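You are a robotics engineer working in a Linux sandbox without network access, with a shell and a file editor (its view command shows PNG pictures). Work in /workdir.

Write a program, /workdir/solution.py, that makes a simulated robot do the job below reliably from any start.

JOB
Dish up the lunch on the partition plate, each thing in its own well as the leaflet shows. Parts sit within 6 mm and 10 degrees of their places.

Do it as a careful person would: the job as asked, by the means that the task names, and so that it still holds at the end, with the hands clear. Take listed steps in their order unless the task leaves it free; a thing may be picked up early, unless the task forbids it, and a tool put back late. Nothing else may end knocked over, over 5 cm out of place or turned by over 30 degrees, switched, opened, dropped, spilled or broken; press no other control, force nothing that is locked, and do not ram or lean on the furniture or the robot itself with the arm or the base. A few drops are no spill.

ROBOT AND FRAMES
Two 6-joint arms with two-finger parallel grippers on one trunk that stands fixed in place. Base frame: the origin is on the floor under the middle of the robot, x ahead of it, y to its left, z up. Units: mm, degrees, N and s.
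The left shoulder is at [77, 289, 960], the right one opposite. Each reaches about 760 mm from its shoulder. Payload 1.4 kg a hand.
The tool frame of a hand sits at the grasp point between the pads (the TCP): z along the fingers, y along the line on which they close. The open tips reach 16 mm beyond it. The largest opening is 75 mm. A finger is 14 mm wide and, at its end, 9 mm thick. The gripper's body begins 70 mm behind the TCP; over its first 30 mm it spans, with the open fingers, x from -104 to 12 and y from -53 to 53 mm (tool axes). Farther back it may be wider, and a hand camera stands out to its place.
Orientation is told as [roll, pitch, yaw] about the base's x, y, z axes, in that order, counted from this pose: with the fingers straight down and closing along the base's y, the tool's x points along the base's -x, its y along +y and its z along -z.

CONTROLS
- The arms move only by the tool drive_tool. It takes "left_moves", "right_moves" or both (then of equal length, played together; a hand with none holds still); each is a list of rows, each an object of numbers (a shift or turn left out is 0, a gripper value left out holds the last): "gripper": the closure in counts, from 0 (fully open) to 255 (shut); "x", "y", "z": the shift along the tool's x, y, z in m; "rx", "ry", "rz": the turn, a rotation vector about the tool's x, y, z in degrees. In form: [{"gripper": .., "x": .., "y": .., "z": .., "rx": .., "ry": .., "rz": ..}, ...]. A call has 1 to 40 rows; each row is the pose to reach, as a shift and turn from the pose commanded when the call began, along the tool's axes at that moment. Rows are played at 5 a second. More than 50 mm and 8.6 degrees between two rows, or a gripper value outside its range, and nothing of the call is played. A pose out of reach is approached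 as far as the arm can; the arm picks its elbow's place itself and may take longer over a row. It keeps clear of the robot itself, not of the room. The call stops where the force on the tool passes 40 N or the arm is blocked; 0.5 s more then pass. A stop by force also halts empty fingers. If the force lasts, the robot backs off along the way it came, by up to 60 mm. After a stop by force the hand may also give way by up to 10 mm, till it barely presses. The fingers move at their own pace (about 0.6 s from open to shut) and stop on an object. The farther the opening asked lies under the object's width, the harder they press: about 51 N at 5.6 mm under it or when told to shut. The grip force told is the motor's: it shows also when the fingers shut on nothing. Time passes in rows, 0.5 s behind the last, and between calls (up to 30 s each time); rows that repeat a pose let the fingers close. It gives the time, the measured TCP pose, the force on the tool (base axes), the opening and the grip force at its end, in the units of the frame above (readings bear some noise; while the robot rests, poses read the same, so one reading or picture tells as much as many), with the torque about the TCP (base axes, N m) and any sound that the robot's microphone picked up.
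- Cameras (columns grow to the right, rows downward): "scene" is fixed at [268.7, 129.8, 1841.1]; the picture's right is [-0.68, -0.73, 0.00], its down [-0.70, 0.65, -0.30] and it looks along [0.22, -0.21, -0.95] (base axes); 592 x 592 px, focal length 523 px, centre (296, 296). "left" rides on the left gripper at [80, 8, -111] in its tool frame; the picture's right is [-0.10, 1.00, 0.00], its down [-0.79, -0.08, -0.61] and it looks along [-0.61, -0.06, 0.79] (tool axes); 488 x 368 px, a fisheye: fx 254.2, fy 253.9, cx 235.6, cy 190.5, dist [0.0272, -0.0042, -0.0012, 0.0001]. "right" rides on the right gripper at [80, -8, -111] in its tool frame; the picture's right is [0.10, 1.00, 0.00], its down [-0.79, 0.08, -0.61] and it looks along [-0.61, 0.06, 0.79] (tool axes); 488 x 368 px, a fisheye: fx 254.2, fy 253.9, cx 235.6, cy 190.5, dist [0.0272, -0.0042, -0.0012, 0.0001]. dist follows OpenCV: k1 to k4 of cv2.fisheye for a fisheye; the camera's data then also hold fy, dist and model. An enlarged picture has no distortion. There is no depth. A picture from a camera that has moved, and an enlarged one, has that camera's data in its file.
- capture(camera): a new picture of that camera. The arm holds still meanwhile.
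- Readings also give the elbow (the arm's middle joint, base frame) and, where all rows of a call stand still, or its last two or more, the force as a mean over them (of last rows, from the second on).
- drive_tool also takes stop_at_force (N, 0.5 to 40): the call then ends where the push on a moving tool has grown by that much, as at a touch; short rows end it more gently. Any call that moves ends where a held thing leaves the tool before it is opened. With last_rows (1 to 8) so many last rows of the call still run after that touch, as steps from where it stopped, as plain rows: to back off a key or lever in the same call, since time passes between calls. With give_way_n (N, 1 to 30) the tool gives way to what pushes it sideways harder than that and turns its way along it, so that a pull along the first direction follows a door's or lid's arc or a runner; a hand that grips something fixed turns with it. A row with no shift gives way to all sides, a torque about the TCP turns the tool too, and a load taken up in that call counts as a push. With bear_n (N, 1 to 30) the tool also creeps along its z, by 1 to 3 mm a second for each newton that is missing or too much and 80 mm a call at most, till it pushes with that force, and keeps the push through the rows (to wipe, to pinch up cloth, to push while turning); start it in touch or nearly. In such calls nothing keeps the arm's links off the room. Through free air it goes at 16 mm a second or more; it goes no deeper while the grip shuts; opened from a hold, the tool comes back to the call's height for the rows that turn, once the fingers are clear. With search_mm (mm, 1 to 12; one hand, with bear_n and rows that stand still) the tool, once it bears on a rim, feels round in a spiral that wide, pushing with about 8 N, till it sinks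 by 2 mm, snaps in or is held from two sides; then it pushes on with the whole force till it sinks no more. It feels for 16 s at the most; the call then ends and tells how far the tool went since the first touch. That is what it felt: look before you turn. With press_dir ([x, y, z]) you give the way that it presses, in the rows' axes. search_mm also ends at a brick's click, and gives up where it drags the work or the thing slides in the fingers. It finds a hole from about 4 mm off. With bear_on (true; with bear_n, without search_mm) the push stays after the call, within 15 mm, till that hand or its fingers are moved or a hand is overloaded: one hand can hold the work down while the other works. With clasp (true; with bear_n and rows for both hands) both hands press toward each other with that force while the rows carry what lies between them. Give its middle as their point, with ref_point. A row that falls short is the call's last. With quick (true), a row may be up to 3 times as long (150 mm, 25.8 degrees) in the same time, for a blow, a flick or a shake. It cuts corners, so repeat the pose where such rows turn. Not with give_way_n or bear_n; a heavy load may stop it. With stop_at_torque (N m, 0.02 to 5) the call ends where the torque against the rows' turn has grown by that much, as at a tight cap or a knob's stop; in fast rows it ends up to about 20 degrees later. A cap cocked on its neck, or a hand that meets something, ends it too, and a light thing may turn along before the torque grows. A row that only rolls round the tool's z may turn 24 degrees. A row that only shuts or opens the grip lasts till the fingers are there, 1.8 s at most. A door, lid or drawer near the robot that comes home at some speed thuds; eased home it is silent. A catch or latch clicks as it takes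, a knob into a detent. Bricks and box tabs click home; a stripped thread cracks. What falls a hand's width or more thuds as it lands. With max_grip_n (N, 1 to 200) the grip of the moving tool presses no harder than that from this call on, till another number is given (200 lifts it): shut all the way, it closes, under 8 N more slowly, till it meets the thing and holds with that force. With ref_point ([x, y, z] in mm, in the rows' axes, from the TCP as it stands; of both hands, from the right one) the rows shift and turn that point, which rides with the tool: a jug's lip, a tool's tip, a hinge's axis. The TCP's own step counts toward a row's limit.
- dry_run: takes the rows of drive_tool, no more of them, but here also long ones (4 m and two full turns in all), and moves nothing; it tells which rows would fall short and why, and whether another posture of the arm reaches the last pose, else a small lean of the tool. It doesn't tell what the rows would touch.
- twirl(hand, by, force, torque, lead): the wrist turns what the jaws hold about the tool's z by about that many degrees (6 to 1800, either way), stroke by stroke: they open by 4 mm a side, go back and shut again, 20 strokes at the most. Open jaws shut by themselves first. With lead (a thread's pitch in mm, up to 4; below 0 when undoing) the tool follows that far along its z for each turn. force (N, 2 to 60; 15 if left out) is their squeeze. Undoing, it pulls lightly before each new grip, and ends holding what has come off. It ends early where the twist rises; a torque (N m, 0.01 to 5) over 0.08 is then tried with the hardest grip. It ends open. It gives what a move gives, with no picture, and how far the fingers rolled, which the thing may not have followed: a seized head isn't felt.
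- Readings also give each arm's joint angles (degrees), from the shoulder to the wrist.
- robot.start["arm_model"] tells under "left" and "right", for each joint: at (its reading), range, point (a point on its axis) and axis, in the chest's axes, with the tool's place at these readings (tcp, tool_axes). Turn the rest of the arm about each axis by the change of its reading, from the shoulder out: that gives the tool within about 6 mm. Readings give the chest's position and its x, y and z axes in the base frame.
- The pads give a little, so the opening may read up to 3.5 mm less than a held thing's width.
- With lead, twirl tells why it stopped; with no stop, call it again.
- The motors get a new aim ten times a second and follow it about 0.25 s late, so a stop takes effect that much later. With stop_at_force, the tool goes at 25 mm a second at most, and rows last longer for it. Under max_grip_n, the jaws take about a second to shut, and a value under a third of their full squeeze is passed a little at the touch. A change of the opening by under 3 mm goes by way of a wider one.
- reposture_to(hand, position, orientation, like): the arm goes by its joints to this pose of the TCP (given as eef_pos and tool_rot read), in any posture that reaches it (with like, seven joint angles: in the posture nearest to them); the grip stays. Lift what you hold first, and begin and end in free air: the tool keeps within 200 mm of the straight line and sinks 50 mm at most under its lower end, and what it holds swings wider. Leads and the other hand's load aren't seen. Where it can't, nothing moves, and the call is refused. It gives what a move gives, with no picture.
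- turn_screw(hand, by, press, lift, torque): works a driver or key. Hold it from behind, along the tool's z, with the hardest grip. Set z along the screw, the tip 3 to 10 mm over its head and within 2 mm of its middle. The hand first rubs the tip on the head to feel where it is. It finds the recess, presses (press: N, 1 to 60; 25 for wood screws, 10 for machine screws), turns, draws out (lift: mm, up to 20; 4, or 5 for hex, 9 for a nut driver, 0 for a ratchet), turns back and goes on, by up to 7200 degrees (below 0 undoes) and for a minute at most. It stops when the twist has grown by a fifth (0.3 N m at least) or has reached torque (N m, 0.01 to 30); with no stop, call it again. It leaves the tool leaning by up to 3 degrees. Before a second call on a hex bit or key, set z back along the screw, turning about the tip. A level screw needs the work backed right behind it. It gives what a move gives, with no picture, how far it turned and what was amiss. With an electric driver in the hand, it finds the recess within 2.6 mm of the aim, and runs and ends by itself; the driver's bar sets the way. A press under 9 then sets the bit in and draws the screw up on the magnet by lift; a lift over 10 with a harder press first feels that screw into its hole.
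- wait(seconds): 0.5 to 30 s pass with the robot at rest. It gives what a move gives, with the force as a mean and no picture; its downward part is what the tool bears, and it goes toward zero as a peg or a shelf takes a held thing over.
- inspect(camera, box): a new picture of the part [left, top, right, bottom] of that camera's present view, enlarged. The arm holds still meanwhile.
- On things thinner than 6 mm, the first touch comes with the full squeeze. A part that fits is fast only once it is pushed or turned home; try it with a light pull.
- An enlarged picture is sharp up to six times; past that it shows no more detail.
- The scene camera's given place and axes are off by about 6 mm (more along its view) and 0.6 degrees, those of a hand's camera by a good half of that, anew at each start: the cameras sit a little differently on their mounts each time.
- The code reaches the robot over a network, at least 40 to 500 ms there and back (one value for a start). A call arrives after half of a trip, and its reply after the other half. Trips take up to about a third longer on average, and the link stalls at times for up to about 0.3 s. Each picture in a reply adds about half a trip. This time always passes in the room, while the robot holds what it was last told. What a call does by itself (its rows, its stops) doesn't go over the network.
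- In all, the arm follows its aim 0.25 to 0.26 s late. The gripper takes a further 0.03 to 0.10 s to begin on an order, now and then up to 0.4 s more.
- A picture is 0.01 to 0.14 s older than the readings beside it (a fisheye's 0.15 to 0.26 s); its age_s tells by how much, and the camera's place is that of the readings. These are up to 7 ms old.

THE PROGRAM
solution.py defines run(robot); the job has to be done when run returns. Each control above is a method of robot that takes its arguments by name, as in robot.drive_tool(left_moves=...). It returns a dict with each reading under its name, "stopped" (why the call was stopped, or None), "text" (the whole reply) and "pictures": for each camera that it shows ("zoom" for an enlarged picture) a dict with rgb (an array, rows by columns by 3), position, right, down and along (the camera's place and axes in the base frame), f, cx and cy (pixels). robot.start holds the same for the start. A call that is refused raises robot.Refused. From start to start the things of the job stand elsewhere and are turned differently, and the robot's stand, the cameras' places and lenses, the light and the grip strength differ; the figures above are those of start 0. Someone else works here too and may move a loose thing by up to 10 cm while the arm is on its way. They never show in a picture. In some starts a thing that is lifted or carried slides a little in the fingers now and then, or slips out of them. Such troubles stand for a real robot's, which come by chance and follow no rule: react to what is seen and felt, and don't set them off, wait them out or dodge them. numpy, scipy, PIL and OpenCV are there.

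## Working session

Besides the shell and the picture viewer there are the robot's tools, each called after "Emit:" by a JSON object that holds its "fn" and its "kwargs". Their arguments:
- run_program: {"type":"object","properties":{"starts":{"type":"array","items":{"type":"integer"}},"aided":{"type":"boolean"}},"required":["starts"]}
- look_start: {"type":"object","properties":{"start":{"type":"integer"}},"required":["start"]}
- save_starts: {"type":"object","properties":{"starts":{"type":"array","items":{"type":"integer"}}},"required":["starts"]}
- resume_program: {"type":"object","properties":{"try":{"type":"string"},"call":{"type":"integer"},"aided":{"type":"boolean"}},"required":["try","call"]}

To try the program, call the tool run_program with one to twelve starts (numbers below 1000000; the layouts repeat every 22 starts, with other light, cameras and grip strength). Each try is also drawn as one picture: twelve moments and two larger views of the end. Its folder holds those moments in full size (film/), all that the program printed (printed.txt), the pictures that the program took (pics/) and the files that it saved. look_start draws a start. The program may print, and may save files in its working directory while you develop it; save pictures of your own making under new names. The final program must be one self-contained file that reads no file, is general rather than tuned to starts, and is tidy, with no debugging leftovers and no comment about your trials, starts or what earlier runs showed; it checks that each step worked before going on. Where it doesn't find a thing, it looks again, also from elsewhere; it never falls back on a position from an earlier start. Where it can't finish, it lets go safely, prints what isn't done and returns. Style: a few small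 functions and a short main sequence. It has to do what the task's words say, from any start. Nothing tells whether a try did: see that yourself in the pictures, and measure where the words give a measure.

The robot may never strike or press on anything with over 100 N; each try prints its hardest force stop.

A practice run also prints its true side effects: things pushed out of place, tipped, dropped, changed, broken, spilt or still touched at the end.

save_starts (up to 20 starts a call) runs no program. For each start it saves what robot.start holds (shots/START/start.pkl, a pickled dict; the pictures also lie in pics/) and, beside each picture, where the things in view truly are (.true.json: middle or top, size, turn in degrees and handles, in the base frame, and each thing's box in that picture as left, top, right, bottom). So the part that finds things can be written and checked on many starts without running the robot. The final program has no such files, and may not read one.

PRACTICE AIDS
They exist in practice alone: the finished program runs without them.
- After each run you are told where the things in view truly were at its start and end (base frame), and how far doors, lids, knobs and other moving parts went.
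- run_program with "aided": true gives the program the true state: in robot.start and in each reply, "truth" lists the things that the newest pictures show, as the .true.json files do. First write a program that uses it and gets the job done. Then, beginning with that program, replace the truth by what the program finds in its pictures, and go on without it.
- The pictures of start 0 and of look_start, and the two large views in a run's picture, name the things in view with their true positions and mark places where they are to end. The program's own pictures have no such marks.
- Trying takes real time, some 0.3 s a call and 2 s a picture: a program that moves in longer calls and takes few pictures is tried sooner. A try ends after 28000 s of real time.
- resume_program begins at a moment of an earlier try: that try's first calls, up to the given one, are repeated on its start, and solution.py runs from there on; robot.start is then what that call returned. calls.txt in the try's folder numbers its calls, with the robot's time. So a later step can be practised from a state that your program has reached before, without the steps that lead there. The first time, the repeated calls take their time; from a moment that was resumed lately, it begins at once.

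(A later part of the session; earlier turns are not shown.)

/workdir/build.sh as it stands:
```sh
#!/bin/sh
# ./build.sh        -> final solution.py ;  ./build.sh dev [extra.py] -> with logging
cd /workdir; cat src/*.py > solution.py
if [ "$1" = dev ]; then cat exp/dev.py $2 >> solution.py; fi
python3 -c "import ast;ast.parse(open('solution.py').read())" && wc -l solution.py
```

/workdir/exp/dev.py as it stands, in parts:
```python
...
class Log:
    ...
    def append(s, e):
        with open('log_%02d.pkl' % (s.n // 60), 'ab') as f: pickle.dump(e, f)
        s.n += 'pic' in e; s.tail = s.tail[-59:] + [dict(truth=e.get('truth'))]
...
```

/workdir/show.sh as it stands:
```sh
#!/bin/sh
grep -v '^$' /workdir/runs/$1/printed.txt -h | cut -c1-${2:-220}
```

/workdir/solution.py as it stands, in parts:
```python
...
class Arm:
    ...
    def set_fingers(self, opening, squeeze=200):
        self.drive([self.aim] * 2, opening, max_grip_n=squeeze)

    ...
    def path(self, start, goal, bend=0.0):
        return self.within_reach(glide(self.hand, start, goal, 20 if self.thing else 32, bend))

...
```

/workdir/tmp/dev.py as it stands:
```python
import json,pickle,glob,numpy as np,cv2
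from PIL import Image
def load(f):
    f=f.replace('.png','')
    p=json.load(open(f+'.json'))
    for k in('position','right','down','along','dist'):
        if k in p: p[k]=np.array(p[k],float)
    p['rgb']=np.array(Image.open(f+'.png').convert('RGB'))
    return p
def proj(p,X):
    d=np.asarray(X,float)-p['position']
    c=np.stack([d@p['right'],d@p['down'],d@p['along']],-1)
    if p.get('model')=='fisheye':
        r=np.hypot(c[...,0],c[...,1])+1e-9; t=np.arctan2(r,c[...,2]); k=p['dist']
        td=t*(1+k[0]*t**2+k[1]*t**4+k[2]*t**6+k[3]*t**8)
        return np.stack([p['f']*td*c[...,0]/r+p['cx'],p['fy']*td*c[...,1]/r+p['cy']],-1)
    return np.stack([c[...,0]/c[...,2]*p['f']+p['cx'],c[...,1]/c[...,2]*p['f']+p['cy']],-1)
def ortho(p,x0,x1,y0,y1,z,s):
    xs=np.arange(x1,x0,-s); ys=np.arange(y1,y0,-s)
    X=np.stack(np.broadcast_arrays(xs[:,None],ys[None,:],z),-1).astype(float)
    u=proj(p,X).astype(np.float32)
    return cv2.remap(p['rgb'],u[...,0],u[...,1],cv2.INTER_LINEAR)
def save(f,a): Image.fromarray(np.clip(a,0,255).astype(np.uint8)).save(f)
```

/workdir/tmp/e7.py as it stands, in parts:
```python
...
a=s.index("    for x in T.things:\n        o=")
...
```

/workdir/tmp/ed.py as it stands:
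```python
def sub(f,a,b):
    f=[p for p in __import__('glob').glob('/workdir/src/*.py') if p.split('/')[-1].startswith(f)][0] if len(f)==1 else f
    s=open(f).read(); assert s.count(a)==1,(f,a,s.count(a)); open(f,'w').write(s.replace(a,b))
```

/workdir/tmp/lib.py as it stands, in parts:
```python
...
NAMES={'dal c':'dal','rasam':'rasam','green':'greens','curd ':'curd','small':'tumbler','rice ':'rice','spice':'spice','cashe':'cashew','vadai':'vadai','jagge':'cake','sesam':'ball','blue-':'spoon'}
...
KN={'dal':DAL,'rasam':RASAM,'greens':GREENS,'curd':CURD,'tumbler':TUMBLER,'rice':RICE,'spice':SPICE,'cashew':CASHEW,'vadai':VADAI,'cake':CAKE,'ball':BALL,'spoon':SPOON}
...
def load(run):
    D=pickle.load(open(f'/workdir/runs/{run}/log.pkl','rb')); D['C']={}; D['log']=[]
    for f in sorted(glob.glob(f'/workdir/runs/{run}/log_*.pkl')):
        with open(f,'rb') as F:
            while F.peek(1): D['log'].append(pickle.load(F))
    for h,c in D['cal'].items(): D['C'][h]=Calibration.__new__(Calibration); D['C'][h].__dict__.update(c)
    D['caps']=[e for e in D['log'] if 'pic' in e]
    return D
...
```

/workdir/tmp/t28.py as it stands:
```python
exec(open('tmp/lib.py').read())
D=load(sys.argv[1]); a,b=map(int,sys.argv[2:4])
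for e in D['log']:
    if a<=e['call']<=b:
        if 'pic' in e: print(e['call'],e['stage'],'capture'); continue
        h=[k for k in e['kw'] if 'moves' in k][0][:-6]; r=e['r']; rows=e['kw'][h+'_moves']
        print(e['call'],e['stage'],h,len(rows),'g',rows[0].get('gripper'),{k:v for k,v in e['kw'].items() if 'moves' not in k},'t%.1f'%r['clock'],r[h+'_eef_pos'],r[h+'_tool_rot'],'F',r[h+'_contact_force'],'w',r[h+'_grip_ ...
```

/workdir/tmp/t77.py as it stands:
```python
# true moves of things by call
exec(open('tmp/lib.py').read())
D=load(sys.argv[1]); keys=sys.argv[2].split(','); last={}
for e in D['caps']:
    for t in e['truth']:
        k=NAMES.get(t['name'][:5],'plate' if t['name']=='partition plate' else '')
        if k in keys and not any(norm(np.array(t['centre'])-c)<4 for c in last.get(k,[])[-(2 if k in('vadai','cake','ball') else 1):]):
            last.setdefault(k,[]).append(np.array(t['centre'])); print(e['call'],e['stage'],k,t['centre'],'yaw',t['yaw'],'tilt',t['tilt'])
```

```bash
cd /workdir; export OMP_NUM_THREADS=1; python3 tmp/t77.py 021_start25 plate; python3 tmp/t77.py 021_start40 plate,vadai; cat > tmp/t99.py <<'EOF'
# moves of things that were neither held nor the present target
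exec(open('tmp/lib.py').read())
for run in sys.argv[1:]:
    D=load(run.split('/')[-1]); last={}; heldsince=set(); out=[]
    for e in D['log']:
        for h,(n,_) in e['holds'].items(): heldsince.add([k for k in KN if KN[k].name==n][0])
        if 'pic' not in e or not e['truth']: continue
        for t in e['truth']:
            k=NAMES.get(t['name'][:5],'plate' if t['name']=='partition plate' else '')
            if not k: continue
            c=np.array(t['centre']); L=last.setdefault(k,[]); two=k in('vadai','cake','ball')
            d=min([norm(c-x) for x in L],default=0)
            if d>=3 or not L:
                if L and k not in heldsince and (len(L)>=2 or not two): out.append('%d%s %s %.0f'%(e['call'],e['stage'][:12],k,d))
                L.append(c)
        heldsince&={[k for k in KN if KN[k].name==n][0] for n,_ in e['holds'].values()} | ({k for k in heldsince if not any(NAMES.get(t['name'][:5])==k for t in e['truth'])})
    print(run[-12:],' | '.join(out))
EOF
python3 tmp/t99.py runs/021_* | cut -c1-400
```

```text
3 /survey plate [443.0, 76.0, 757.0] yaw -90.0 tilt 0
553 /locate plate [434.0, 65.0, 757.0] yaw -90.0 tilt 0
3 /survey plate [440.0, 120.0, 757.0] yaw -90.0 tilt 0
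3 /survey vadai [332.0, -212.0, 759.0] yaw -164.0 tilt 0
3 /survey vadai [539.0, -318.0, 757.0] yaw 14.0 tilt 23
351 /pick vadai [331.0, -210.0, 781.0] yaw -164.0 tilt 0
355 /put vadai [467.0, 253.0, 826.0] yaw -125.0 tilt 0
355 /put vadai [539.0, -318.0, 757.0] yaw 14.0 tilt 23
357 /put vadai [464.0, 255.0, 791.0] yaw -124.0 tilt 1
363 /locate vadai [465.0, 256.0, 763.0] yaw -124.0 tilt 0
363 /locate vadai [539.0, -318.0, 757.0] yaw 14.0 tilt 23
393 /locate plate [443.0, 114.0, 757.0] yaw -90.0 tilt 0
393 /locate vadai [468.0, 250.0, 763.0] yaw -124.0 tilt 0
409 /pick vadai [538.0, -319.0, 783.0] yaw 14.0 tilt 22
412 /put vadai [343.0, 18.0, 824.0] yaw 55.0 tilt 1
414 /put vadai [468.0, 250.0, 763.0] yaw -124.0 tilt 0
414 /put vadai [343.0, 20.0, 792.0] yaw 55.0 tilt 1
420 /locate vadai [341.0, 21.0, 773.0] yaw 55.0 tilt 0
422 /locate vadai [468.0, 250.0, 763.0] yaw -124.0 tilt 0
484 /pick vadai [340.0, 22.0, 795.0] yaw 55.0 tilt 0
486 /put vadai [467.0, 245.0, 836.0] yaw 114.0 tilt 0
488 /put vadai [468.0, 250.0, 763.0] yaw -124.0 tilt 0
488 /put vadai [467.0, 249.0, 801.0] yaw 115.0 tilt 0
494 /locate vadai [466.0, 250.0, 782.0] yaw 115.0 tilt 0
496 /locate vadai [468.0, 250.0, 763.0] yaw -124.0 tilt 0
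/021_start22 117/pick/aim dal 93
/021_start25 100/pick tumbler 4 | 155/pick/aim dal 94 | 553/locate plate 14 | 553/locate dal 14 | 553/locate rasam 14 | 553/locate greens 14 | 553/locate curd 13 | 553/locate tumbler 13 | 553/locate rice 13 | 553/locate spice 13 | 553/locate cashew 16 | 553/locate vadai 15 | 553/locate cake 14 | 553/locate vadai 15 | 553/locate cake 14
/021_start27 
/021_start31 136/locate greens 54
/021_start38 
/021_start40 393/locate plate 7 | 393/locate dal 7 | 393/locate rasam 6 | 393/locate greens 7 | 393/locate curd 6 | 393/locate tumbler 7 | 393/locate rice 6 | 393/locate spice 7 | 393/locate cashew 6 | 393/locate vadai 7
```

```bash
cd /workdir; export OMP_NUM_THREADS=1; python3 tmp/t28.py 021_start25 542 553 | cut -c1-190;  ./show.sh 021_start25 170 | grep -A7 '^\[52[0-9].*located spoon\|^\[53[0-9].*located spoon' | head -12; echo; python3 tmp/t28.py 021_start40 383 393 | cut -c1-190; ./show.sh 021_start40 170 | grep  '^\[3[789][0-9]'
```

```text
542 /pick capture
543 /put right 40 g None {} t1497.2 [311.1, -81.6, 826.4] [7.4, -45.4, 73.6] F [-1.1, -0.4, -0.4] w 10.9 23.6 
544 /put right 16 g None {} t1501.2 [329.3, 44.5, 829.7] [6.7, -45.6, 81.9] F [-0.1, 0.4, 0.5] w 10.9 24.1 
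545 /put capture
546 /put right 6 g None {'stop_at_force': 25} t1504.3 [329.2, 45.0, 794.2] [7.7, -44.4, 80.8] F [-0.8, -0.7, 0.4] w 10.9 24.0 
547 /put capture
548 /put right 2 g None {'stop_at_force': 25} t1506.5 [330.2, 45.5, 782.9] [7.4, -44.7, 80.9] F [-1.4, 0.5, 0.4] w 10.9 24.8 
549 /put right 1 g None {'stop_at_force': 25} t1507.5 [330.5, 45.0, 777.3] [8.0, -44.6, 80.0] F [-1.0, -1.4, -0.4] w 10.9 24.1 
550 /put/let_go right 2 g 180 {'max_grip_n': 200} t1508.9 [330.5, 45.3, 777.7] [7.9, -44.5, 80.2] F [-0.1, -0.5, 0.5] w 18.7 0.1 
551 /put/let_go right 5 g None {} t1510.7 [323.2, 35.3, 796.9] [10.2, -41.7, 78.4] F [2.0, 1.2, -8.8] w 18.7 0.0 
552 /locate right 16 g 0 {} t1515.0 [308.8, 60.8, 865.5] [-3.9, -8.1, 90.7] F [0.2, -0.9, -0.5] w 74.9 0.0 
553 /locate capture
[534 1466s] located spoon 1.18 [ 605.3 -236.9  754.3] t1 err [ 0.2 -0.6  0.7] t0
[534 1466s]   plan right [ 602.1 -261.   767. ] [  0.9 -44.7  59.6] well
[536 1475s]   aim [ 0.2  0.5 -2.1]
[542 1484s]   hold 0.89 10.9 [-10.6   0.2  25.4] 1.18 [ 613.3 -237.3  775.2] t1 err [-2.  -2.8 -0.3] t0
[545 1501s]   hold 0.80 10.9 [-11.1   1.1  25.9] 1.18 [329.8  75.9 821.4] t1 err [-1.6 -1.2  4.1] t0
[547 1504s]   HOLD? 0.53 10.9 [-11.1   1.1  25.9] 1.18 [330.3  76.2 785.5] t0 err [ 0.1 -2.   3.2] t1
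[555 1522s] located spoon 1.11 [320.5  69.5 763.6] t0 err [ 0.2 -0.4  0.5] t0 off [-0.8  1.6  0. ] OK
[559 1533s] located sesame ball 0.95 [ 374.9 -171.   767.5] t0 err [-0.4 -4.9  0.9] t0

383 /put left 40 g None {} t935.4 [307.6, 207.1, 832.0] [0.3, -31.0, -6.4] F [0.7, -0.1, -1.1] w 52.3 14.3 
384 /put left 15 g None {} t939.0 [384.6, 252.6, 833.0] [0.5, -31.1, 8.7] F [-1.0, -1.0, -0.3] w 52.3 13.9 
385 /put capture
386 /put left 6 g None {'stop_at_force': 25} t941.5 [383.8, 254.6, 799.3] [1.8, -29.0, 8.3] F [-0.5, -0.5, 0.4] w 52.3 14.7 
387 /put capture
388 /put left 3 g None {'stop_at_force': 25} t943.2 [383.9, 253.7, 787.4] [0.9, -31.0, 8.6] F [-0.1, 0.9, -0.1] w 52.3 14.6 
389 /put left 1 g None {'stop_at_force': 25} t944.1 [384.5, 253.6, 781.2] [0.8, -31.2, 8.7] F [-1.0, 0.3, 2.1] w 52.3 14.6 
390 /put/let_go left 2 g 20 {'max_grip_n': 200} t945.3 [385.4, 254.7, 781.6] [1.1, -31.7, 8.6] F [-0.5, 0.0, 0.9] w 69.3 0.0 
391 /put/let_go left 5 g None {} t947.0 [384.8, 254.1, 810.9] [0.9, -31.7, 8.7] F [0.0, -0.1, -0.3] w 69.3 0.1 
392 /locate left 17 g 0 {} t951.2 [406.3, 251.9, 859.5] [-0.4, -0.3, 31.4] F [-1.3, -0.7, -0.2] w 75.0 0.1 
393 /locate capture
[370 899s] located jaggery cake 1.06 [ 438.  -126.3  762.2] t0 err [-1.4 -0.7  3.9] t0
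[370 899s]   plan left [ 435.2 -123.   773.6] [  0. -30. -50.] well
[375 916s]   aim [-0.5  0.7 -1.2]
[382 924s]   hold 1.07 52.4 [ 0.6  0.3 10.8] 1.06 [ 437.4 -125.5  784. ] t1 err [-1.   0.   3.7] t1
[385 939s]   hold 0.76 52.3 [ 0.6 -0.3 11.3] 1.06 [388.8 253.6 823.3] t2 err [-1.   1.1  0.3] t1
[387 942s]   hold 0.91 52.3 [ 0.6  0.6 10.7] 1.06 [387.8 256.5 789.7] t3 err [0.  0.4 0.6] t1
[396 957s] located jaggery cake 1.14 [392.7 251.1 761.9] t0 err [-0.   0.1  0. ] t0 off [0.5 2.1 0. ] OK
```

```bash
cd /workdir; export OMP_NUM_THREADS=1; cat > tmp/t100.py <<'EOF'
exec(open('tmp/lib.py').read())
R={}
for run in sys.argv[1:]:
    D=load(run.split('/')[-1]); L=[e for e in D['log']]
    for i,e in enumerate(L):
        if e['stage']=='/put/let_go' and L[i-1]['stage']=='/put':
            h,(n,_)=list(L[i-1]['holds'].items())[0]; a,b,c=L[i-1]['r'],e['r'],L[i+1]['r']; want=75*(1-e['kw'][h+'_moves'][0]['gripper']/255)
            p=lambda r:np.array(r[h+'_eef_pos']); F=lambda r:np.array(r[h+'_contact_force'])
            R.setdefault(n,[]).append((want-b[h+'_grip_width'],norm((p(b)-p(a))[:2]),norm((p(c)-p(b))[:2]),F(a)[2],F(c)[2],run[-11:]))
for n in R:
    A=np.array([r[:5] for r in R[n]]); print('%-17s'%n,len(A),'short',np.percentile(A[:,0],[50,95,100]),'jump',np.percentile(A[:,1],[50,95,100]),'Fz before',np.percentile(A[:,3],[50,95,100]),'Fz after',np.percentile(A[:,4],[0,5]))
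print([(round(r[0],1),round(r[1],1),r[3],r[4]) for r in R['spoon']])
EOF
python3 tmp/t100.py runs/018_* runs/019_* runs/020_* runs/021_* | sed 's/np.float64//g' | cut -c1-900
```

```text
dal cup           23 short [-0.06  0.24  0.34] jump [0.76 1.21 1.26] Fz before [0.3  3.09 3.6 ] Fz after [-1.4  -1.29]
rasam cup         32 short [0.04 0.49 0.54] jump [ 0.92 29.77 33.65] Fz before [ 1.5  18.89 21.4 ] Fz after [-1.2 -1. ]
greens cup        24 short [0.14 0.43 0.54] jump [0.65 1.31 1.84] Fz before [0.8  4.29 8.2 ] Fz after [-1.2  -0.89]
curd cup          25 short [-0.06  0.42  0.44] jump [0.85 1.66 1.7 ] Fz before [0.3  3.24 3.8 ] Fz after [-1.3  -1.18]
rice bowl         21 short [0.  0.4 0.4] jump [3.07 6.51 7.12] Fz before [1.  3.6 3.7] Fz after [-1.5 -1.1]
spice powder cup  21 short [0.24 0.54 0.64] jump [0.41 1.3  1.44] Fz before [1.3 4.7 6.6] Fz after [-1.3 -1.2]
cashew cup        21 short [0.34 0.54 0.64] jump [0.41 3.05 3.14] Fz before [2.4 7.9 8.2] Fz after [-1.6 -1.4]
vadai             43 short [0.12 0.51 0.52] jump [0.58 1.55 2.61] Fz before [0.2  2.77 5.8 ] Fz after [-1.4 -1.2]
jaggery cake      39 short [0.02 0.52 0.72] jump [0.76 2.3  4.56] Fz before [ 0.9   6.57 12.2 ] Fz after [-1.7  -1.43]
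spoon             17 short [0.16 0.96 3.36] jump [0.54 2.98 3.92] Fz before [-0.1   0.62  0.7 ] Fz after [-8.8 -3.2]
sesame ball       33 short [-0.18  0.36  0.52] jump [0.4  2.03 2.7 ] Fz before [0.4  4.18 5.  ] Fz after [-1.5  -1.18]
tumbler           32 short [-0.07  0.43  0.48] jump [0.54 1.19 1.49] Fz before [0.2 1.6 2.4] Fz after [-1.2  -1.04]
[(-0.1, (0.1), (-0.1), (-0.9)), (-0.1, (2.7), (0.1), (-0.9)), (0.3, (3.9), (-0.2), (-1.0)), (0.2, (0.9), (0.4), (-0.1)), (-0.0, (0.1), (-0.2), (-0.6)), (-0.0, (1.2), (0.7), (-1.0)), (0.2, (0.3), (0.3), (0.0)), (-0.1, (0.2), (-0.5), (0.1)), (-0.0, (0.4), (-0.8), (-0.4)), (0.4, (0.7), (-0.1), (-1.3)), (-0.1, (0.4), (-0.3), (-1.8)), (0.4, (0.4), (-0.2), (-0.6)), (3.4, (0.3), (-0.4), (-8.8)), (0.2, (1.2), (0.0), (-0.5)), (0.2, (1.2), (0.0), (-1.0)), (0.4, (0.5), (0.4), (-1.2)), (-0.0, (0.8), (0.6), (-0.2))]
```

```bash
cd /workdir; python3 - <<'EOF'
import sys; sys.path.insert(0,'tmp')
from ed import sub
sub('h','arm.set_fingers(22 if','arm.set_fingers(17 if')
sub('g','aside / (4 if thing.under','aside / (3.5 if thing.under')
EOF
./build.sh; cat > tmp/lint.py <<'EOF'
import ast,re,collections
s=open('solution.py').read(); T=ast.parse(s)
loads=collections.Counter(n.id for n in ast.walk(T) if isinstance(n,ast.Name) and isinstance(n.ctx,ast.Load))
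attrs=collections.Counter(n.attr for n in ast.walk(T) if isinstance(n,ast.Attribute) and isinstance(n.ctx,ast.Load))
for n in ast.walk(T):
    if isinstance(n,(ast.FunctionDef,ast.ClassDef)) and not loads[n.name]+attrs[n.name] and not n.name.startswith('__'): print('unused def',n.name)
    if isinstance(n,ast.alias) and not loads[n.asname or n.name]: print('unused import',n.name)
    if isinstance(n,ast.Attribute) and isinstance(n.ctx,ast.Store) and not attrs[n.attr]: print('unused attr',n.attr)
    if isinstance(n,ast.Name) and isinstance(n.ctx,ast.Store) and not loads[n.id]+attrs[n.id] and n.id!='_': print('unused name',n.id,n.lineno)
    if isinstance(n,ast.FunctionDef):
        L={m.id for m in ast.walk(n) if isinstance(m,ast.Name) and isinstance(m.ctx,ast.Load)}
        for x in [a.arg for a in n.args.args]+[m.id for m in ast.walk(n) if isinstance(m,ast.Name) and isinstance(m.ctx,ast.Store)]:
            if x not in L and x not in('_','self'): print('unused local',n.name,x)
        if n.end_lineno-n.lineno>24: print('long',n.name,n.end_lineno-n.lineno+1)
print([ (i+1,len(l)) for i,l in enumerate(s.split('\n')) if len(l)>120])
EOF
python3 tmp/lint.py
```

```text
1585 solution.py
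long serve 31
[(118, 121), (138, 125), (142, 122), (144, 123), (404, 125), (706, 124), (715, 124), (858, 126), (878, 126), (917, 125), (933, 127), (1036, 123), (1043, 131), (1078, 121), (1109, 127), (1255, 124), (1330, 126), (1337, 121), (1434, 122)]
```

```bash
cd /workdir; ./build.sh; wc -l solution.py src/*.py; python3 tmp/lint.py; awk 'length>120{print FILENAME": "FNR": "length}' src/*.py
```

```text
1585 solution.py
  1585 solution.py
   152 src/a_geometry.py
   242 src/b_view.py
   127 src/c_plate.py
   278 src/d_things.py
   174 src/e_plan.py
   169 src/f_arm.py
   253 src/g_table.py
   190 src/h_job.py
  3170 total
long serve 31
[(118, 121), (138, 125), (142, 122), (144, 123), (404, 125), (706, 124), (715, 124), (858, 126), (878, 126), (917, 125), (933, 127), (1036, 123), (1043, 131), (1078, 121), (1109, 127), (1255, 124), (1330, 126), (1337, 121), (1434, 122)]
src/a_geometry.py: 118: 121
src/a_geometry.py: 138: 125
src/a_geometry.py: 142: 122
src/a_geometry.py: 144: 123
src/c_plate.py: 10: 125
src/d_things.py: 185: 124
src/d_things.py: 194: 124
src/e_plan.py: 59: 126
src/e_plan.py: 79: 126
src/e_plan.py: 118: 125
src/e_plan.py: 134: 127
src/f_arm.py: 63: 123
src/f_arm.py: 70: 131
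src/f_arm.py: 105: 121
src/f_arm.py: 136: 127
src/g_table.py: 113: 124
src/g_table.py: 188: 126
src/g_table.py: 195: 121
src/h_job.py: 39: 122
```

```bash
cd /workdir; cat src/a_geometry.py src/b_view.py src/c_plate.py
```

```text
"""Dish up the lunch on the partition plate, in the order and the wells that the leaflet shows.

The hand cameras find the plate and the things, and the plate serves to calibrate both arms.
Each thing is then looked at, moved by the best-suited hand and grip, and looked at again.
Lengths are in mm and angles in degrees; a pose is a 4 x 4 matrix in the base frame.
"""
from contextlib import suppress
from copy import copy
from dataclasses import dataclass, replace
from functools import partial
from itertools import product

import cv2
import numpy as np
from numpy.linalg import inv, norm
from scipy import ndimage
from scipy.optimize import least_squares
from scipy.spatial.transform import Rotation


class Mishap(Exception):
    """A step did not go as meant."""


# ---------------------------------------------------------------- geometry

def shift(x=0.0, y=0.0, z=0.0):
    pose = np.eye(4)
    pose[:3, 3] = x, y, z
    return pose


def twist(step):
    """The pose(s) given by a shift and a rotation vector."""
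    step = np.asarray(step, float)
    pose = np.tile(np.eye(4), step.shape[:-1] + (1, 1))
    turns = Rotation.from_rotvec(step[..., 3:].reshape(-1, 3), degrees=True)
    pose[..., :3, :3] = turns.as_matrix().reshape(step.shape[:-1] + (3, 3))
    pose[..., :3, 3] = step[..., :3]
    return pose


def untwist(pose):
    return np.r_[pose[:3, 3], Rotation.from_matrix(pose[:3, :3]).as_rotvec(degrees=True)]


def gap(pose, other):
    """How far two poses are apart, in mm and in degrees."""
    return norm(untwist(inv(pose) @ other).reshape(2, 3), axis=1)


def turn(axis, degrees):
    """The turn(s) about the axis 'x', 'y' or 'z'."""
    return twist(np.multiply.outer(degrees, np.eye(6)[3 + "xyz".index(axis)]))


def carry(pose, points):
    """Points given in the frame of the pose(s), told in the frame outside."""
    return points @ np.swapaxes(pose[..., :3, :3], -1, -2) + pose[..., None, :3, 3]


def bearing(vector):
    return np.degrees(np.arctan2(vector[..., 1], vector[..., 0]))


def slant(pose):
    return np.degrees(np.arccos(np.clip(pose[..., 2, 2], -1, 1)))


def wrap(degrees):
    return (degrees + 180) % 360 - 180


def circle(radius, z=0.0, x=0.0, y=0.0, count=32):
    angles = np.linspace(0, 2 * np.pi, count, endpoint=False)
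    return np.c_[x + radius * np.cos(angles), y + radius * np.sin(angles), np.full(count, z)]


def lathe(*profile):
    """Points on a round body, from pairs of radius and height."""
    return np.vstack([circle(radius, z) for radius, z in profile])


def block(*ranges):
    return np.array(list(product(*ranges)), float)


# ---------------------------------------------------------------- the arms' build

SHOULDERS = {"left": np.array([60.0, 300, 960]), "right": np.array([60.0, -300, 960])}
SHOULDER_OUT, UPPER_ARM, FOREARM, WRIST_LINK = 20.0, 264.0, 252.3, 73.9
WRIST = np.array([-44, 0, -166.4])  # in the tool frame
ELBOW_CRANK = 13.76
DOWN = np.diag([-1.0, 1, -1, 1])
UP = np.array([0.0, 0, 1])
OPEN = 75.0


def tool_pose(position, roll=0, pitch=0, yaw=0):
    return shift(*position) @ turn("z", yaw) @ turn("y", pitch) @ turn("x", roll) @ DOWN


class Posture:
    """The arm's joints for one pose of the tool or a stack of them."""

    def __init__(self, hand, tool):
        self.fingers, back = tool[..., :3, 2], -tool[..., :3, 0]
        self.wrist = tool[..., :3, :3] @ WRIST + tool[..., :3, 3]
        arm = self.wrist - SHOULDERS[hand]
        self.out = arm * [1, 1, 0] / norm(arm[..., :2], axis=-1, keepdims=True)
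        self.side = np.cross(UP, self.out)
        lean = np.arctan2(np.sum(self.fingers * self.out, -1), -self.fingers[..., 2])
        self.hinge = self.out * np.cos(lean)[..., None] + UP * np.sin(lean)[..., None]
        self.shoulder = SHOULDERS[hand] + SHOULDER_OUT * self.out
        self.forearm_end = self.wrist + WRIST_LINK * np.cross(self.hinge, self.side)
        span = self.forearm_end - self.shoulder
        self.stretch = norm(span, axis=-1)
        bend = np.arccos(np.clip((self.stretch ** 2 - UPPER_ARM ** 2 - FOREARM ** 2) / (2 * UPPER_ARM * FOREARM), -1, 1))
        rise = (np.arctan2(np.sum(span * self.out, -1), span[..., 2])
                - np.arctan2(FOREARM * np.sin(bend), UPPER_ARM + FOREARM * np.cos(bend)))
        self.elbow = self.shoulder + UPPER_ARM * (self.out * np.sin(rise)[..., None] + UP * np.cos(rise)[..., None])
        self.bend = np.degrees(bend)
        self.pitch = 180 - np.degrees(rise + bend + lean) - ELBOW_CRANK
        self.sway = np.degrees(np.arcsin(np.sum(self.fingers * self.side, -1)))
        self.roll = np.degrees(np.arctan2(-np.sum(np.cross(self.hinge, back) * self.fingers, -1),
                                          np.sum(self.hinge * back, -1)))

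    def strain(self):
        """0 at ease, 1 at the edge of what the arm does safely."""
        stretched = np.clip((self.stretch - 440) / 40, 0, 1)
        return np.max([(self.stretch - 470) / 36, (abs(self.pitch) - 74 + 12 * stretched) / 10,
                       (abs(self.sway) - 60) / 20, (abs(self.roll) - 100) / 14, (self.bend - 140) / 15,
                       0 * stretched], axis=0)

    def axes(self):
        """For each joint, a point on its axis and the direction of that."""
        return [(self.shoulder - SHOULDER_OUT * self.out, UP + 0 * self.out), (self.shoulder, self.side),
                (self.elbow, self.side), (self.forearm_end, self.side), (self.wrist, self.hinge), (self.wrist, self.fingers)]

    def loads(self):
        """The torque of the arm's own weight on each joint, in N m."""
        masses = [(0, self.shoulder), (1.5, (self.shoulder + self.elbow) / 2), (1.0, (self.elbow + self.forearm_end) / 2),
                  (0.5, self.forearm_end), (0.4, self.wrist), (0.7, self.wrist + 76 * self.fingers)]
        return [-9.81e-3 * np.sum(sum(kg * (at - point) for kg, at in masses[joint:]) @ np.cross(np.eye(3), UP) * axis, -1)
                for joint, (point, axis) in enumerate(self.axes())]


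def finger(opening, side):
    """The corners of one finger in the tool frame."""
    sections = [(16, -5.5, 2.7), (0, -18.5, 6), (-32, -44, 21), (-47, -69, 24), (-70, -96, 25)]
    return np.array([(x, side * (opening / 2 + y), z) for z, rear, thick in sections
                     for x, y in ((6, 0), (6, thick), (rear, 0), (rear, 2.7))], float)


# ---------------------------------------------------------------- pictures

TONES = np.array([[1 / 3, 1, 0], [1 / 3, -1, 1], [1 / 3, 0, -1]], np.float32)  # brightness, red-green, green-blue


def told_camera(picture):
    axes = np.transpose([picture[key] for key in ("right", "down", "along")])
    return twist([*picture["position"], *Rotation.from_matrix(axes).as_rotvec(degrees=True)])


class View:
    """A picture of a hand camera, with the poses that the camera and the tool truly had."""

    def __init__(self, picture, arm):
        self.lens, self.arm, self.read, self.white = picture, arm, arm.read, arm.white
        self.place()
        self.light = cv2.GaussianBlur(picture["rgb"].astype(np.float32) + 15, (0, 0), 0.7)
        self.free = np.zeros(self.light.shape[:2], np.uint8)
        cv2.circle(self.free, (int(picture["cx"]), int(picture["cy"])), 268, 1, -1)
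        for part in finger(arm.opening, 1), finger(arm.opening, -1), block((-20, 9), (-50, 50), (-72, -100)):
            self.hide(carry(self.tool, part), 5)
        self.free[[0, -1]] = self.free[:, [0, -1]] = 0

    def place(self):
        """Set the true poses by the arm's present calibration."""
        self.tool = self.arm.calibration.tool(self.read)
        self.camera = self.tool @ self.arm.calibration.mount

    def hide(self, points, margin):
        hull = cv2.convexHull(self.pixels(points).astype(np.int32))
        cv2.fillConvexPoly(self.free, hull, 0)
        cv2.polylines(self.free, [hull], True, 0, 2 * margin + 1)

    def without(self, things):
        """The view with those of the things blanked out that lie near."""
        view = copy(self)
        view.free = self.free.copy()
        for thing in things:
            if thing and thing.pose is not None and norm(thing.middle() - self.camera[:3, 3]) < 450:
                view.hide(carry(thing.pose, thing.kind.body()), 1)
        return view

    def pixels(self, points):
        seen = (points - self.camera[:3, 3]) @ self.camera[:3, :3]
        off_axis = np.hypot(seen[..., 0], seen[..., 1]) + 1e-9
        angle = np.arctan2(off_axis, seen[..., 2])
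        scale = angle * np.polyval([*self.lens["dist"][::-1], 1], np.minimum(angle, 1.3) ** 2) / off_axis
        return (seen[..., :2] * scale[..., None] * (self.lens["f"], self.lens["fy"])
                + (self.lens["cx"] - 0.5, self.lens["cy"] - 0.5))

    def tones(self, points):
        """The colours, against the plate's steel, of those of the points that are in sight."""
        light, free = self.sample(self.pixels(points)[None])
        return np.log(light[free]) @ TONES - self.white

    def sample(self, pixels):
        """The colours at a sheet of pixels, and whether the hand leaves them in sight."""
        pixels = pixels.astype(np.float32)
        return (cv2.remap(self.light, pixels, None, cv2.INTER_LINEAR, borderMode=cv2.BORDER_REPLICATE),
                cv2.remap(self.free, pixels, None, cv2.INTER_NEAREST) > 0)


def sharpness(ray):
    """How finely a camera at the end of that ray shows a level patch: 1 from 200 mm straight above."""
    return np.maximum(ray[..., 2], 0) * 200 ** 2 / norm(ray, axis=-1) ** 3


class Grid:
    """A level patch of the room, cut into square cells."""

    def __init__(self, low, high, cell=3.0):
        self.low, self.cell = np.array(low, float), cell
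        self.xy = np.stack(np.meshgrid(*(np.arange(a, b, cell) for a, b in zip(low, high)), indexing="ij"), -1)

    def window(self, middle, reach):
        return tuple(slice(a, b + 1) for a, b in zip(self.index(middle - reach), self.index(middle + reach)))

    def seen(self, view, z, cells=...):
        """The picture as from straight above, for things at that height, and how sharp it is there."""
        points = np.insert(self.xy[cells], 2, z, axis=-1)
        light, free = view.sample(view.pixels(points))
        ray = view.camera[:3, 3] - points
        return cv2.transform(np.log(light), TONES.T) - view.white, free * sharpness(ray)

    def kernel(self, radius):
        """Offsets from a middle cell, as complex numbers."""
        steps = np.arange(-int(radius / self.cell), int(radius / self.cell) + 1) * self.cell
        return steps[:, None] + 1j * steps

    def index(self, points):
        cells = np.round((points[..., :2] - self.low) / self.cell).astype(int)
        return tuple(np.clip(cells[..., axis], 0, self.xy.shape[axis] - 1) for axis in (0, 1))

    def peaks(self, score, spacing, count):
        """The places of the best local maxima."""
        top = (score == ndimage.maximum_filter(score, int(2 * spacing / self.cell) + 1)) & (score > 0)
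        return self.xy[top][np.argsort(-score[top])[:count]]


def correlate(image, kernel):
    return cv2.filter2D(image.astype(np.float32), -1, kernel.astype(np.float32), borderType=cv2.BORDER_CONSTANT)


def ring_score(grid, tone, free, radius):
    """How well edges run round each cell at that radius (up to 1), and the share of the ring in sight."""
    slope = np.gradient(tone, axis=0) + 1j * np.gradient(tone, axis=1)
    free = cv2.erode(free.astype(np.uint8), np.ones((3, 3)))
    edges = free * (slope ** 2).sum(-1) / ((abs(slope) ** 2).sum(-1) + 0.025 ** 2)
    offsets = grid.kernel(radius + 6)
    ring = np.exp(-0.5 * ((abs(offsets) - radius) / 2) ** 2)
    ring /= ring.sum()
    facing = ring * np.exp(2j * np.angle(offsets))
    share = correlate(free, ring)
    return (correlate(edges.real, facing.real) + correlate(edges.imag, facing.imag)) / np.maximum(share, 0.6), share


# ---------------------------------------------------------------- fitting shapes to edges

def hollow_edge(tones):
    """The plate's wells are darker than its top."""
    return np.gradient(tones[..., 0] - tones[..., 1] / 3, axis=1) * 30


def any_edge(tones):
    return norm(np.gradient(tones, axis=1) * [0.5, 1, 1], axis=-1) * 22


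def dark_edge(tones):
    """Darker inside, or of another colour."""
    slope = np.gradient(tones, axis=1)
    return 16 * slope[..., 0] + 22 * norm(slope[..., 1:], axis=-1) - 0.4


def faint_edge(tones):
    """Steel against steel."""
    return 2.5 * any_edge(tones)


def blue_edge(tones):
    return np.gradient(tones[..., 1] + tones[..., 2], axis=1) * 12


def bright_line(tones):
    """A steel rim."""
    light = np.pad(tones[..., 0] - tones[..., 1] / 2 - tones[..., 2] / 2, ((0, 0), (4, 4)), "edge")
    return (light[:, 4:-4] - (light[:, :-8] + light[:, 8:]) / 2) * 10


@dataclass
class Curve:
    """A flat loop on a body or, if solid, the silhouette of a convex cloud of points."""
    points: np.ndarray
    response: callable
    clarity: float = 1.0  # the share of it that a good picture shows as an edge
    solid: bool = False
    elevations: tuple = (-90, 90)  # from which it shows, in the body's frame

    def shows(self, view, pose):
        eye = (inv(pose) @ view.camera)[:3, 3] - self.points.mean(0)
        return self.elevations[0] <= np.degrees(np.arcsin(eye[2] / norm(eye))) <= self.elevations[1]

    def trace(self, view, pose):
        """Points along the curve as this view shows it, and the way that it runs there."""
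        points = self.points
        if self.solid:
            pixels = view.pixels(carry(pose, points)).astype(np.float32)
            corners = points[cv2.convexHull(pixels, clockwise=True, returnPoints=False)[:, 0]]
            corners = np.vstack([corners, corners[:1]])
            run = np.r_[0, np.cumsum(norm(np.diff(view.pixels(carry(pose, corners)), axis=0), axis=1))]
            marks = np.linspace(0, run[-1], 48, endpoint=False)
            points = np.stack([np.interp(marks, run, column) for column in corners.T], 1)
        return points, np.roll(points, -1, 0) - np.roll(points, 1, 0)


def match_edges(view, pose, curves, reach, drift=0.0):
    """For points on the curves: the nearest clear edge across them, within `reach` pixels."""
    steps = np.arange(-reach - 2, reach + 2.1, 0.5)
    found = [np.zeros((0, 8))]
    for curve in (curve for curve in curves if curve.shows(view, pose)):
        points, ways = curve.trace(view, pose)
        pixels = view.pixels(carry(pose, points))
        along = view.pixels(carry(pose, points + ways / 100)) - pixels
        across = np.c_[-along[:, 1], along[:, 0]] / (norm(along, axis=1, keepdims=True) + 1e-9)
        light, free = view.sample(drift + pixels[:, None] + steps[:, None] * across[:, None])
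        response = curve.response(light / light.mean(1, keepdims=True) @ TONES)
        clear = np.clip(response, 0, None)
        best = (clear / (clear + 1) * np.exp(-0.5 * (steps / reach) ** 2))[:, 2:-2].argmax(1) + 2
        rows = np.arange(len(points))
        for _ in range(2):
            uphill = np.argmax([response[rows, best + k] for k in (-1, 0, 1)], axis=0) - 1
            best = np.clip(best + uphill, 1, len(steps) - 2)
        before, peak, after = (response[rows, best + k] for k in (-1, 0, 1))
        offset = steps[best] + 0.25 * np.clip((after - before) / np.maximum(2 * peak - before - after, 1e-6), -2, 2)
        matches = np.c_[points, across, offset, np.clip(peak, 0, 1), np.full(len(rows), curve.clarity)]
        found.append(matches[free[:, len(steps) // 2]])
    found = np.vstack(found)
    return found[:, :3], found[:, 3:5], *found[:, 5:].T


@dataclass
class Fit:
    pose: np.ndarray
    score: float  # near 1 if the edges are as clear as they should be
    count: int  # of the points in sight


def fit(views, start, curves, leeway, reaches=(8, 6, 4, 3, 2, 2)):
    """Shift and turn a body onto its edges, with that leeway along and about the base's axes.

    Several views may each drift by a few pixels to agree.
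    """
    pose, nudges, drifts = start, twist(np.eye(6) * 0.01), np.zeros(2 * len(views))
    stiffness = np.diag(4.0 / np.square(np.r_[leeway, drifts + (2.5 if len(views) > 1 else 0.01)]))
    axes = np.kron(np.eye(2), start[:3, :3])
    stiffness[:6, :6] = axes.T @ stiffness[:6, :6] @ axes
    for reach in reaches:
        matches = []
        for view, drift, own in zip(views, drifts.reshape(-1, 2), np.eye(len(views))):
            points, across, *match = match_edges(view, pose, curves, reach, drift)
            moved = view.pixels(carry(pose @ nudges, points)) - view.pixels(carry(pose, points))
            matches.append((np.c_[(moved * across).sum(-1).T * 100, np.kron(own, across)], *match))
        slopes, offsets, weights, expected = map(np.concatenate, zip(*matches))
        pull, step = stiffness @ np.r_[untwist(inv(pose) @ start), -drifts], np.zeros(len(stiffness))
        for width in reach, reach / 3, reach / 5:
            trust = slopes.T * weights / (1 + ((offsets - slopes @ step) / width) ** 2)
            step = np.linalg.solve(trust @ slopes + stiffness, trust @ offsets + pull)
        pose, drifts = pose @ twist(step[:6]), drifts + step[6:]
    met = weights @ np.exp(-0.5 * ((offsets - slopes @ step) / 0.8) ** 2)
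    return Fit(pose, met / max(expected.sum(), 16) * np.exp(-np.mean(drifts ** 2) / 50), len(offsets))


def fit_widely(views, guess, curves, leeway, enough, tries, reaches=(8, 6, 4, 3, 2, 2)):
    """The best of the fits from the guess and from starts round it, tried till one scores enough."""
    fits = []
    for step in np.random.default_rng(0).normal(size=(tries, 6)) * leeway * np.arange(tries).clip(0, 1)[:, None]:
        start = guess @ twist(step @ np.kron(np.eye(2), guess[:3, :3]))
        fits.append(fit(views, start, curves, 2 * np.array(leeway), reaches))
        if fits[-1].score > enough:
            break
    return max(fits, key=lambda found: found.score)


# ---------------------------------------------------------------- the plate

TABLE_TOP, MAT_TOP, PLATE_TOP, WELL_DEPTH = 740.0, 750.0, 764.0, 10.0
PLATE_HALF = np.array([135.0, 180])
WELLS = {  # x (away from the spoon's slot), y and radius, in the plate's frame
    "dal": (99.3, 144, 27.7), "rasam": (99.3, 72, 27.7), "greens": (99.3, 0, 27.7), "curd": (99.3, -72, 27.7),
    "tumbler": (99.3, -144, 27.7), "rice": (-12.5, 0, 52.6), "spice": (25.4, -135, 29.2), "cashew": (-50.5, -135, 29.2),
    "vadai": (25.4, 135, 31.7), "cake": (-50.5, 135, 31.7), "left ball": (-112, 135, 17.7), "right ball": (-112, -135, 17.7)}
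SLOT = (-112, 0)


def plate_curves():
    wells = [Curve(circle(radius, 0, x, y, int(radius)), hollow_edge) for x, y, radius in WELLS.values()]
    bend = circle(19.3, count=16)
    corners = np.vstack([np.roll(bend, -4 * k, 0)[:5] + [*(PLATE_HALF - 18) * signs, 0]
                         for k, signs in enumerate([(1, 1), (-1, 1), (-1, -1), (1, -1)])])
    border = np.vstack([np.linspace(a, b, int(norm(b - a) / 9) + 1, endpoint=False)
                        for a, b in zip(corners, np.roll(corners, -1, 0))])
    return wells + [Curve(border[::-1], hollow_edge)]


PLATE_CURVES = plate_curves()


def level(pose):
    """The plate's pose with its height and levelness put right."""
    return shift(*pose[:2, 3], PLATE_TOP) @ turn("z", bearing(pose[:3, 0]))


def fit_plate(view, guess, tries=6):
    """The plate as one view shows it, or None."""
    found = fit_widely([view], guess, PLATE_CURVES, [9, 9, 9, 3, 3, 3], 0.75, tries, (14, 10, 7, 5, 3, 2, 2))
    return found if found.score > 0.55 and found.count > 150 else None


def steel_colour(views, plate):
    points = carry(plate, block(np.arange(-120, 121, 10), np.arange(-160, 161, 10), [0]))
    return np.median(np.vstack([view.tones(points) + view.white for view in views]), axis=0)


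def search_plate(view):
    """Look for the pattern of the wells anywhere in a view. Gives the plate, or None."""
    grid = Grid((150, -400), (800, 400))
    tone, sharp = grid.seen(view, PLATE_TOP)
    rings = {radius: ndimage.maximum_filter(ring_score(grid, tone, sharp > 0, radius)[0], 7)
             for radius in {well[2] for well in WELLS.values()}}
    guesses = []
    for yaw in range(0, 360, 5):
        score = sum(rings[radius][grid.index(grid.xy[::2, ::2] + carry(turn("z", yaw), np.array([[x, y, 0]]))[0, :2])]
                    for x, y, radius in WELLS.values())
        x, y = grid.xy[::2, ::2].reshape(-1, 2)[score.argmax()]
        guesses.append((score.max(), x, y, yaw))
    fits = [fit_plate(view, shift(x, y, PLATE_TOP) @ turn("z", yaw), 4) for _, x, y, yaw in sorted(guesses)[-4:]]
    return max(filter(None, fits), key=lambda found: found.score, default=None)


# ---------------------------------------------------------------- calibration

FINGERTIPS = [Curve(np.array([(x, side * (OPEN / 2 + 0.3 + y), z) for x, y, z in (
    (5.7, 0, 16), (5.7, 2.7, 16), (-5.5, 0, 16), (-5.5, 2.7, 16), (5.7, 0, -6), (5.7, 6.7, -6), (-23.4, 0, -6))]),
    hollow_edge, solid=True) for side in (1, -1)]


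class Calibration:
    """How a hand and its camera truly stand, against what the motors read.

    The joints are off and sag, but in the middle of the arm's range the TCP is nearly where it is read.
    """
    USUAL = np.r_[np.zeros(6), 0.05, 0.09, 0.48, 0.65, np.zeros(9)]
    SPREAD = np.r_[[0.8] * 3, [4] * 3, 0.03, 0.06, 0.12, 0.08, [3.5] * 3, [0.4] * 3, [1.5] * 3]

    def __init__(self, hand, told_mount, changes=0.0):
        self.hand, self.told_mount = hand, told_mount
        self.offsets, self.sag, mount, base = np.split(self.USUAL + self.SPREAD * changes, [6, 10, 16])
        self.mount, self.base = told_mount @ twist(mount), np.zeros(3)
        middle = tool_pose(SHOULDERS[hand] + [375, 0, 0])
        self.base = base + (middle - self.tool(middle))[:3, 3]

    def tool(self, read):
        """Where the tool truly stands when the motors read that pose, or each of a stack."""
        posture, error = Posture(self.hand, read), shift(*self.base)
        for (point, axis), offset, sag, load in zip(posture.axes(), self.offsets, [0, *self.sag, 0], posture.loads()):
            joint = twist(np.concatenate([point, axis * (offset + sag * load)[..., None]], -1))
            joint[..., :3, 3] -= (joint[..., :3, :3] @ point[..., None])[..., 0]
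            error = error @ joint
        return error @ read

    def reading(self, true):
        """What the motors read when the tool truly stands so."""
        read = true
        for _ in range(3):
            read = true @ inv(self.tool(read)) @ read
        return read


@dataclass
class Sighting:
    """What one picture measures in its camera's frame: the plate's pose and the place of the TCP."""
    read: np.ndarray
    plate: np.ndarray
    tcp: np.ndarray


def sight(view, plate):
    masked, view.free = view.free, np.ones_like(view.free)
    tool = fit([view], view.tool, FINGERTIPS, [5, 5, 5, 0.01, 0.01, 0.01], (10, 7, 5, 3, 2, 2))
    view.free = masked
    tcp = (inv(view.camera) @ tool.pose)[:3, 3] if tool.score > 0.5 else np.full(3, np.nan)
    return Sighting(view.read, inv(view.camera) @ plate, tcp)


def calibrate(arms, plate):
    """Put right the calibration of these arms, and give the plate's pose, so that all sightings agree."""
    def misfit(values):
        moved, errors = plate @ twist([*values[:2], 0, 0, 0, values[2]]), [values[3:]]
        for arm, changes in zip(arms, np.split(values[3:], len(arms))):
            arm.calibration = trial = Calibration(arm.hand, arm.calibration.told_mount, changes)
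            for seen, tool in zip(arm.sightings, trial.tool(np.array([seen.read for seen in arm.sightings]))):
                error = untwist(inv(tool) @ moved @ inv(trial.mount @ seen.plate)) / np.repeat([0.8, 0.22], 3)
                errors += [error / (1 + error @ error / 25) ** 0.4, np.nan_to_num(inv(trial.mount)[:3, 3] - seen.tcp)]
        return np.concatenate(errors)

    values = least_squares(misfit, np.zeros(3 + len(arms) * len(Calibration.USUAL)), ftol=1e-3, max_nfev=15).x
    misfit(values)
    return plate @ twist([*values[:2], 0, 0, 0, values[2]])
```

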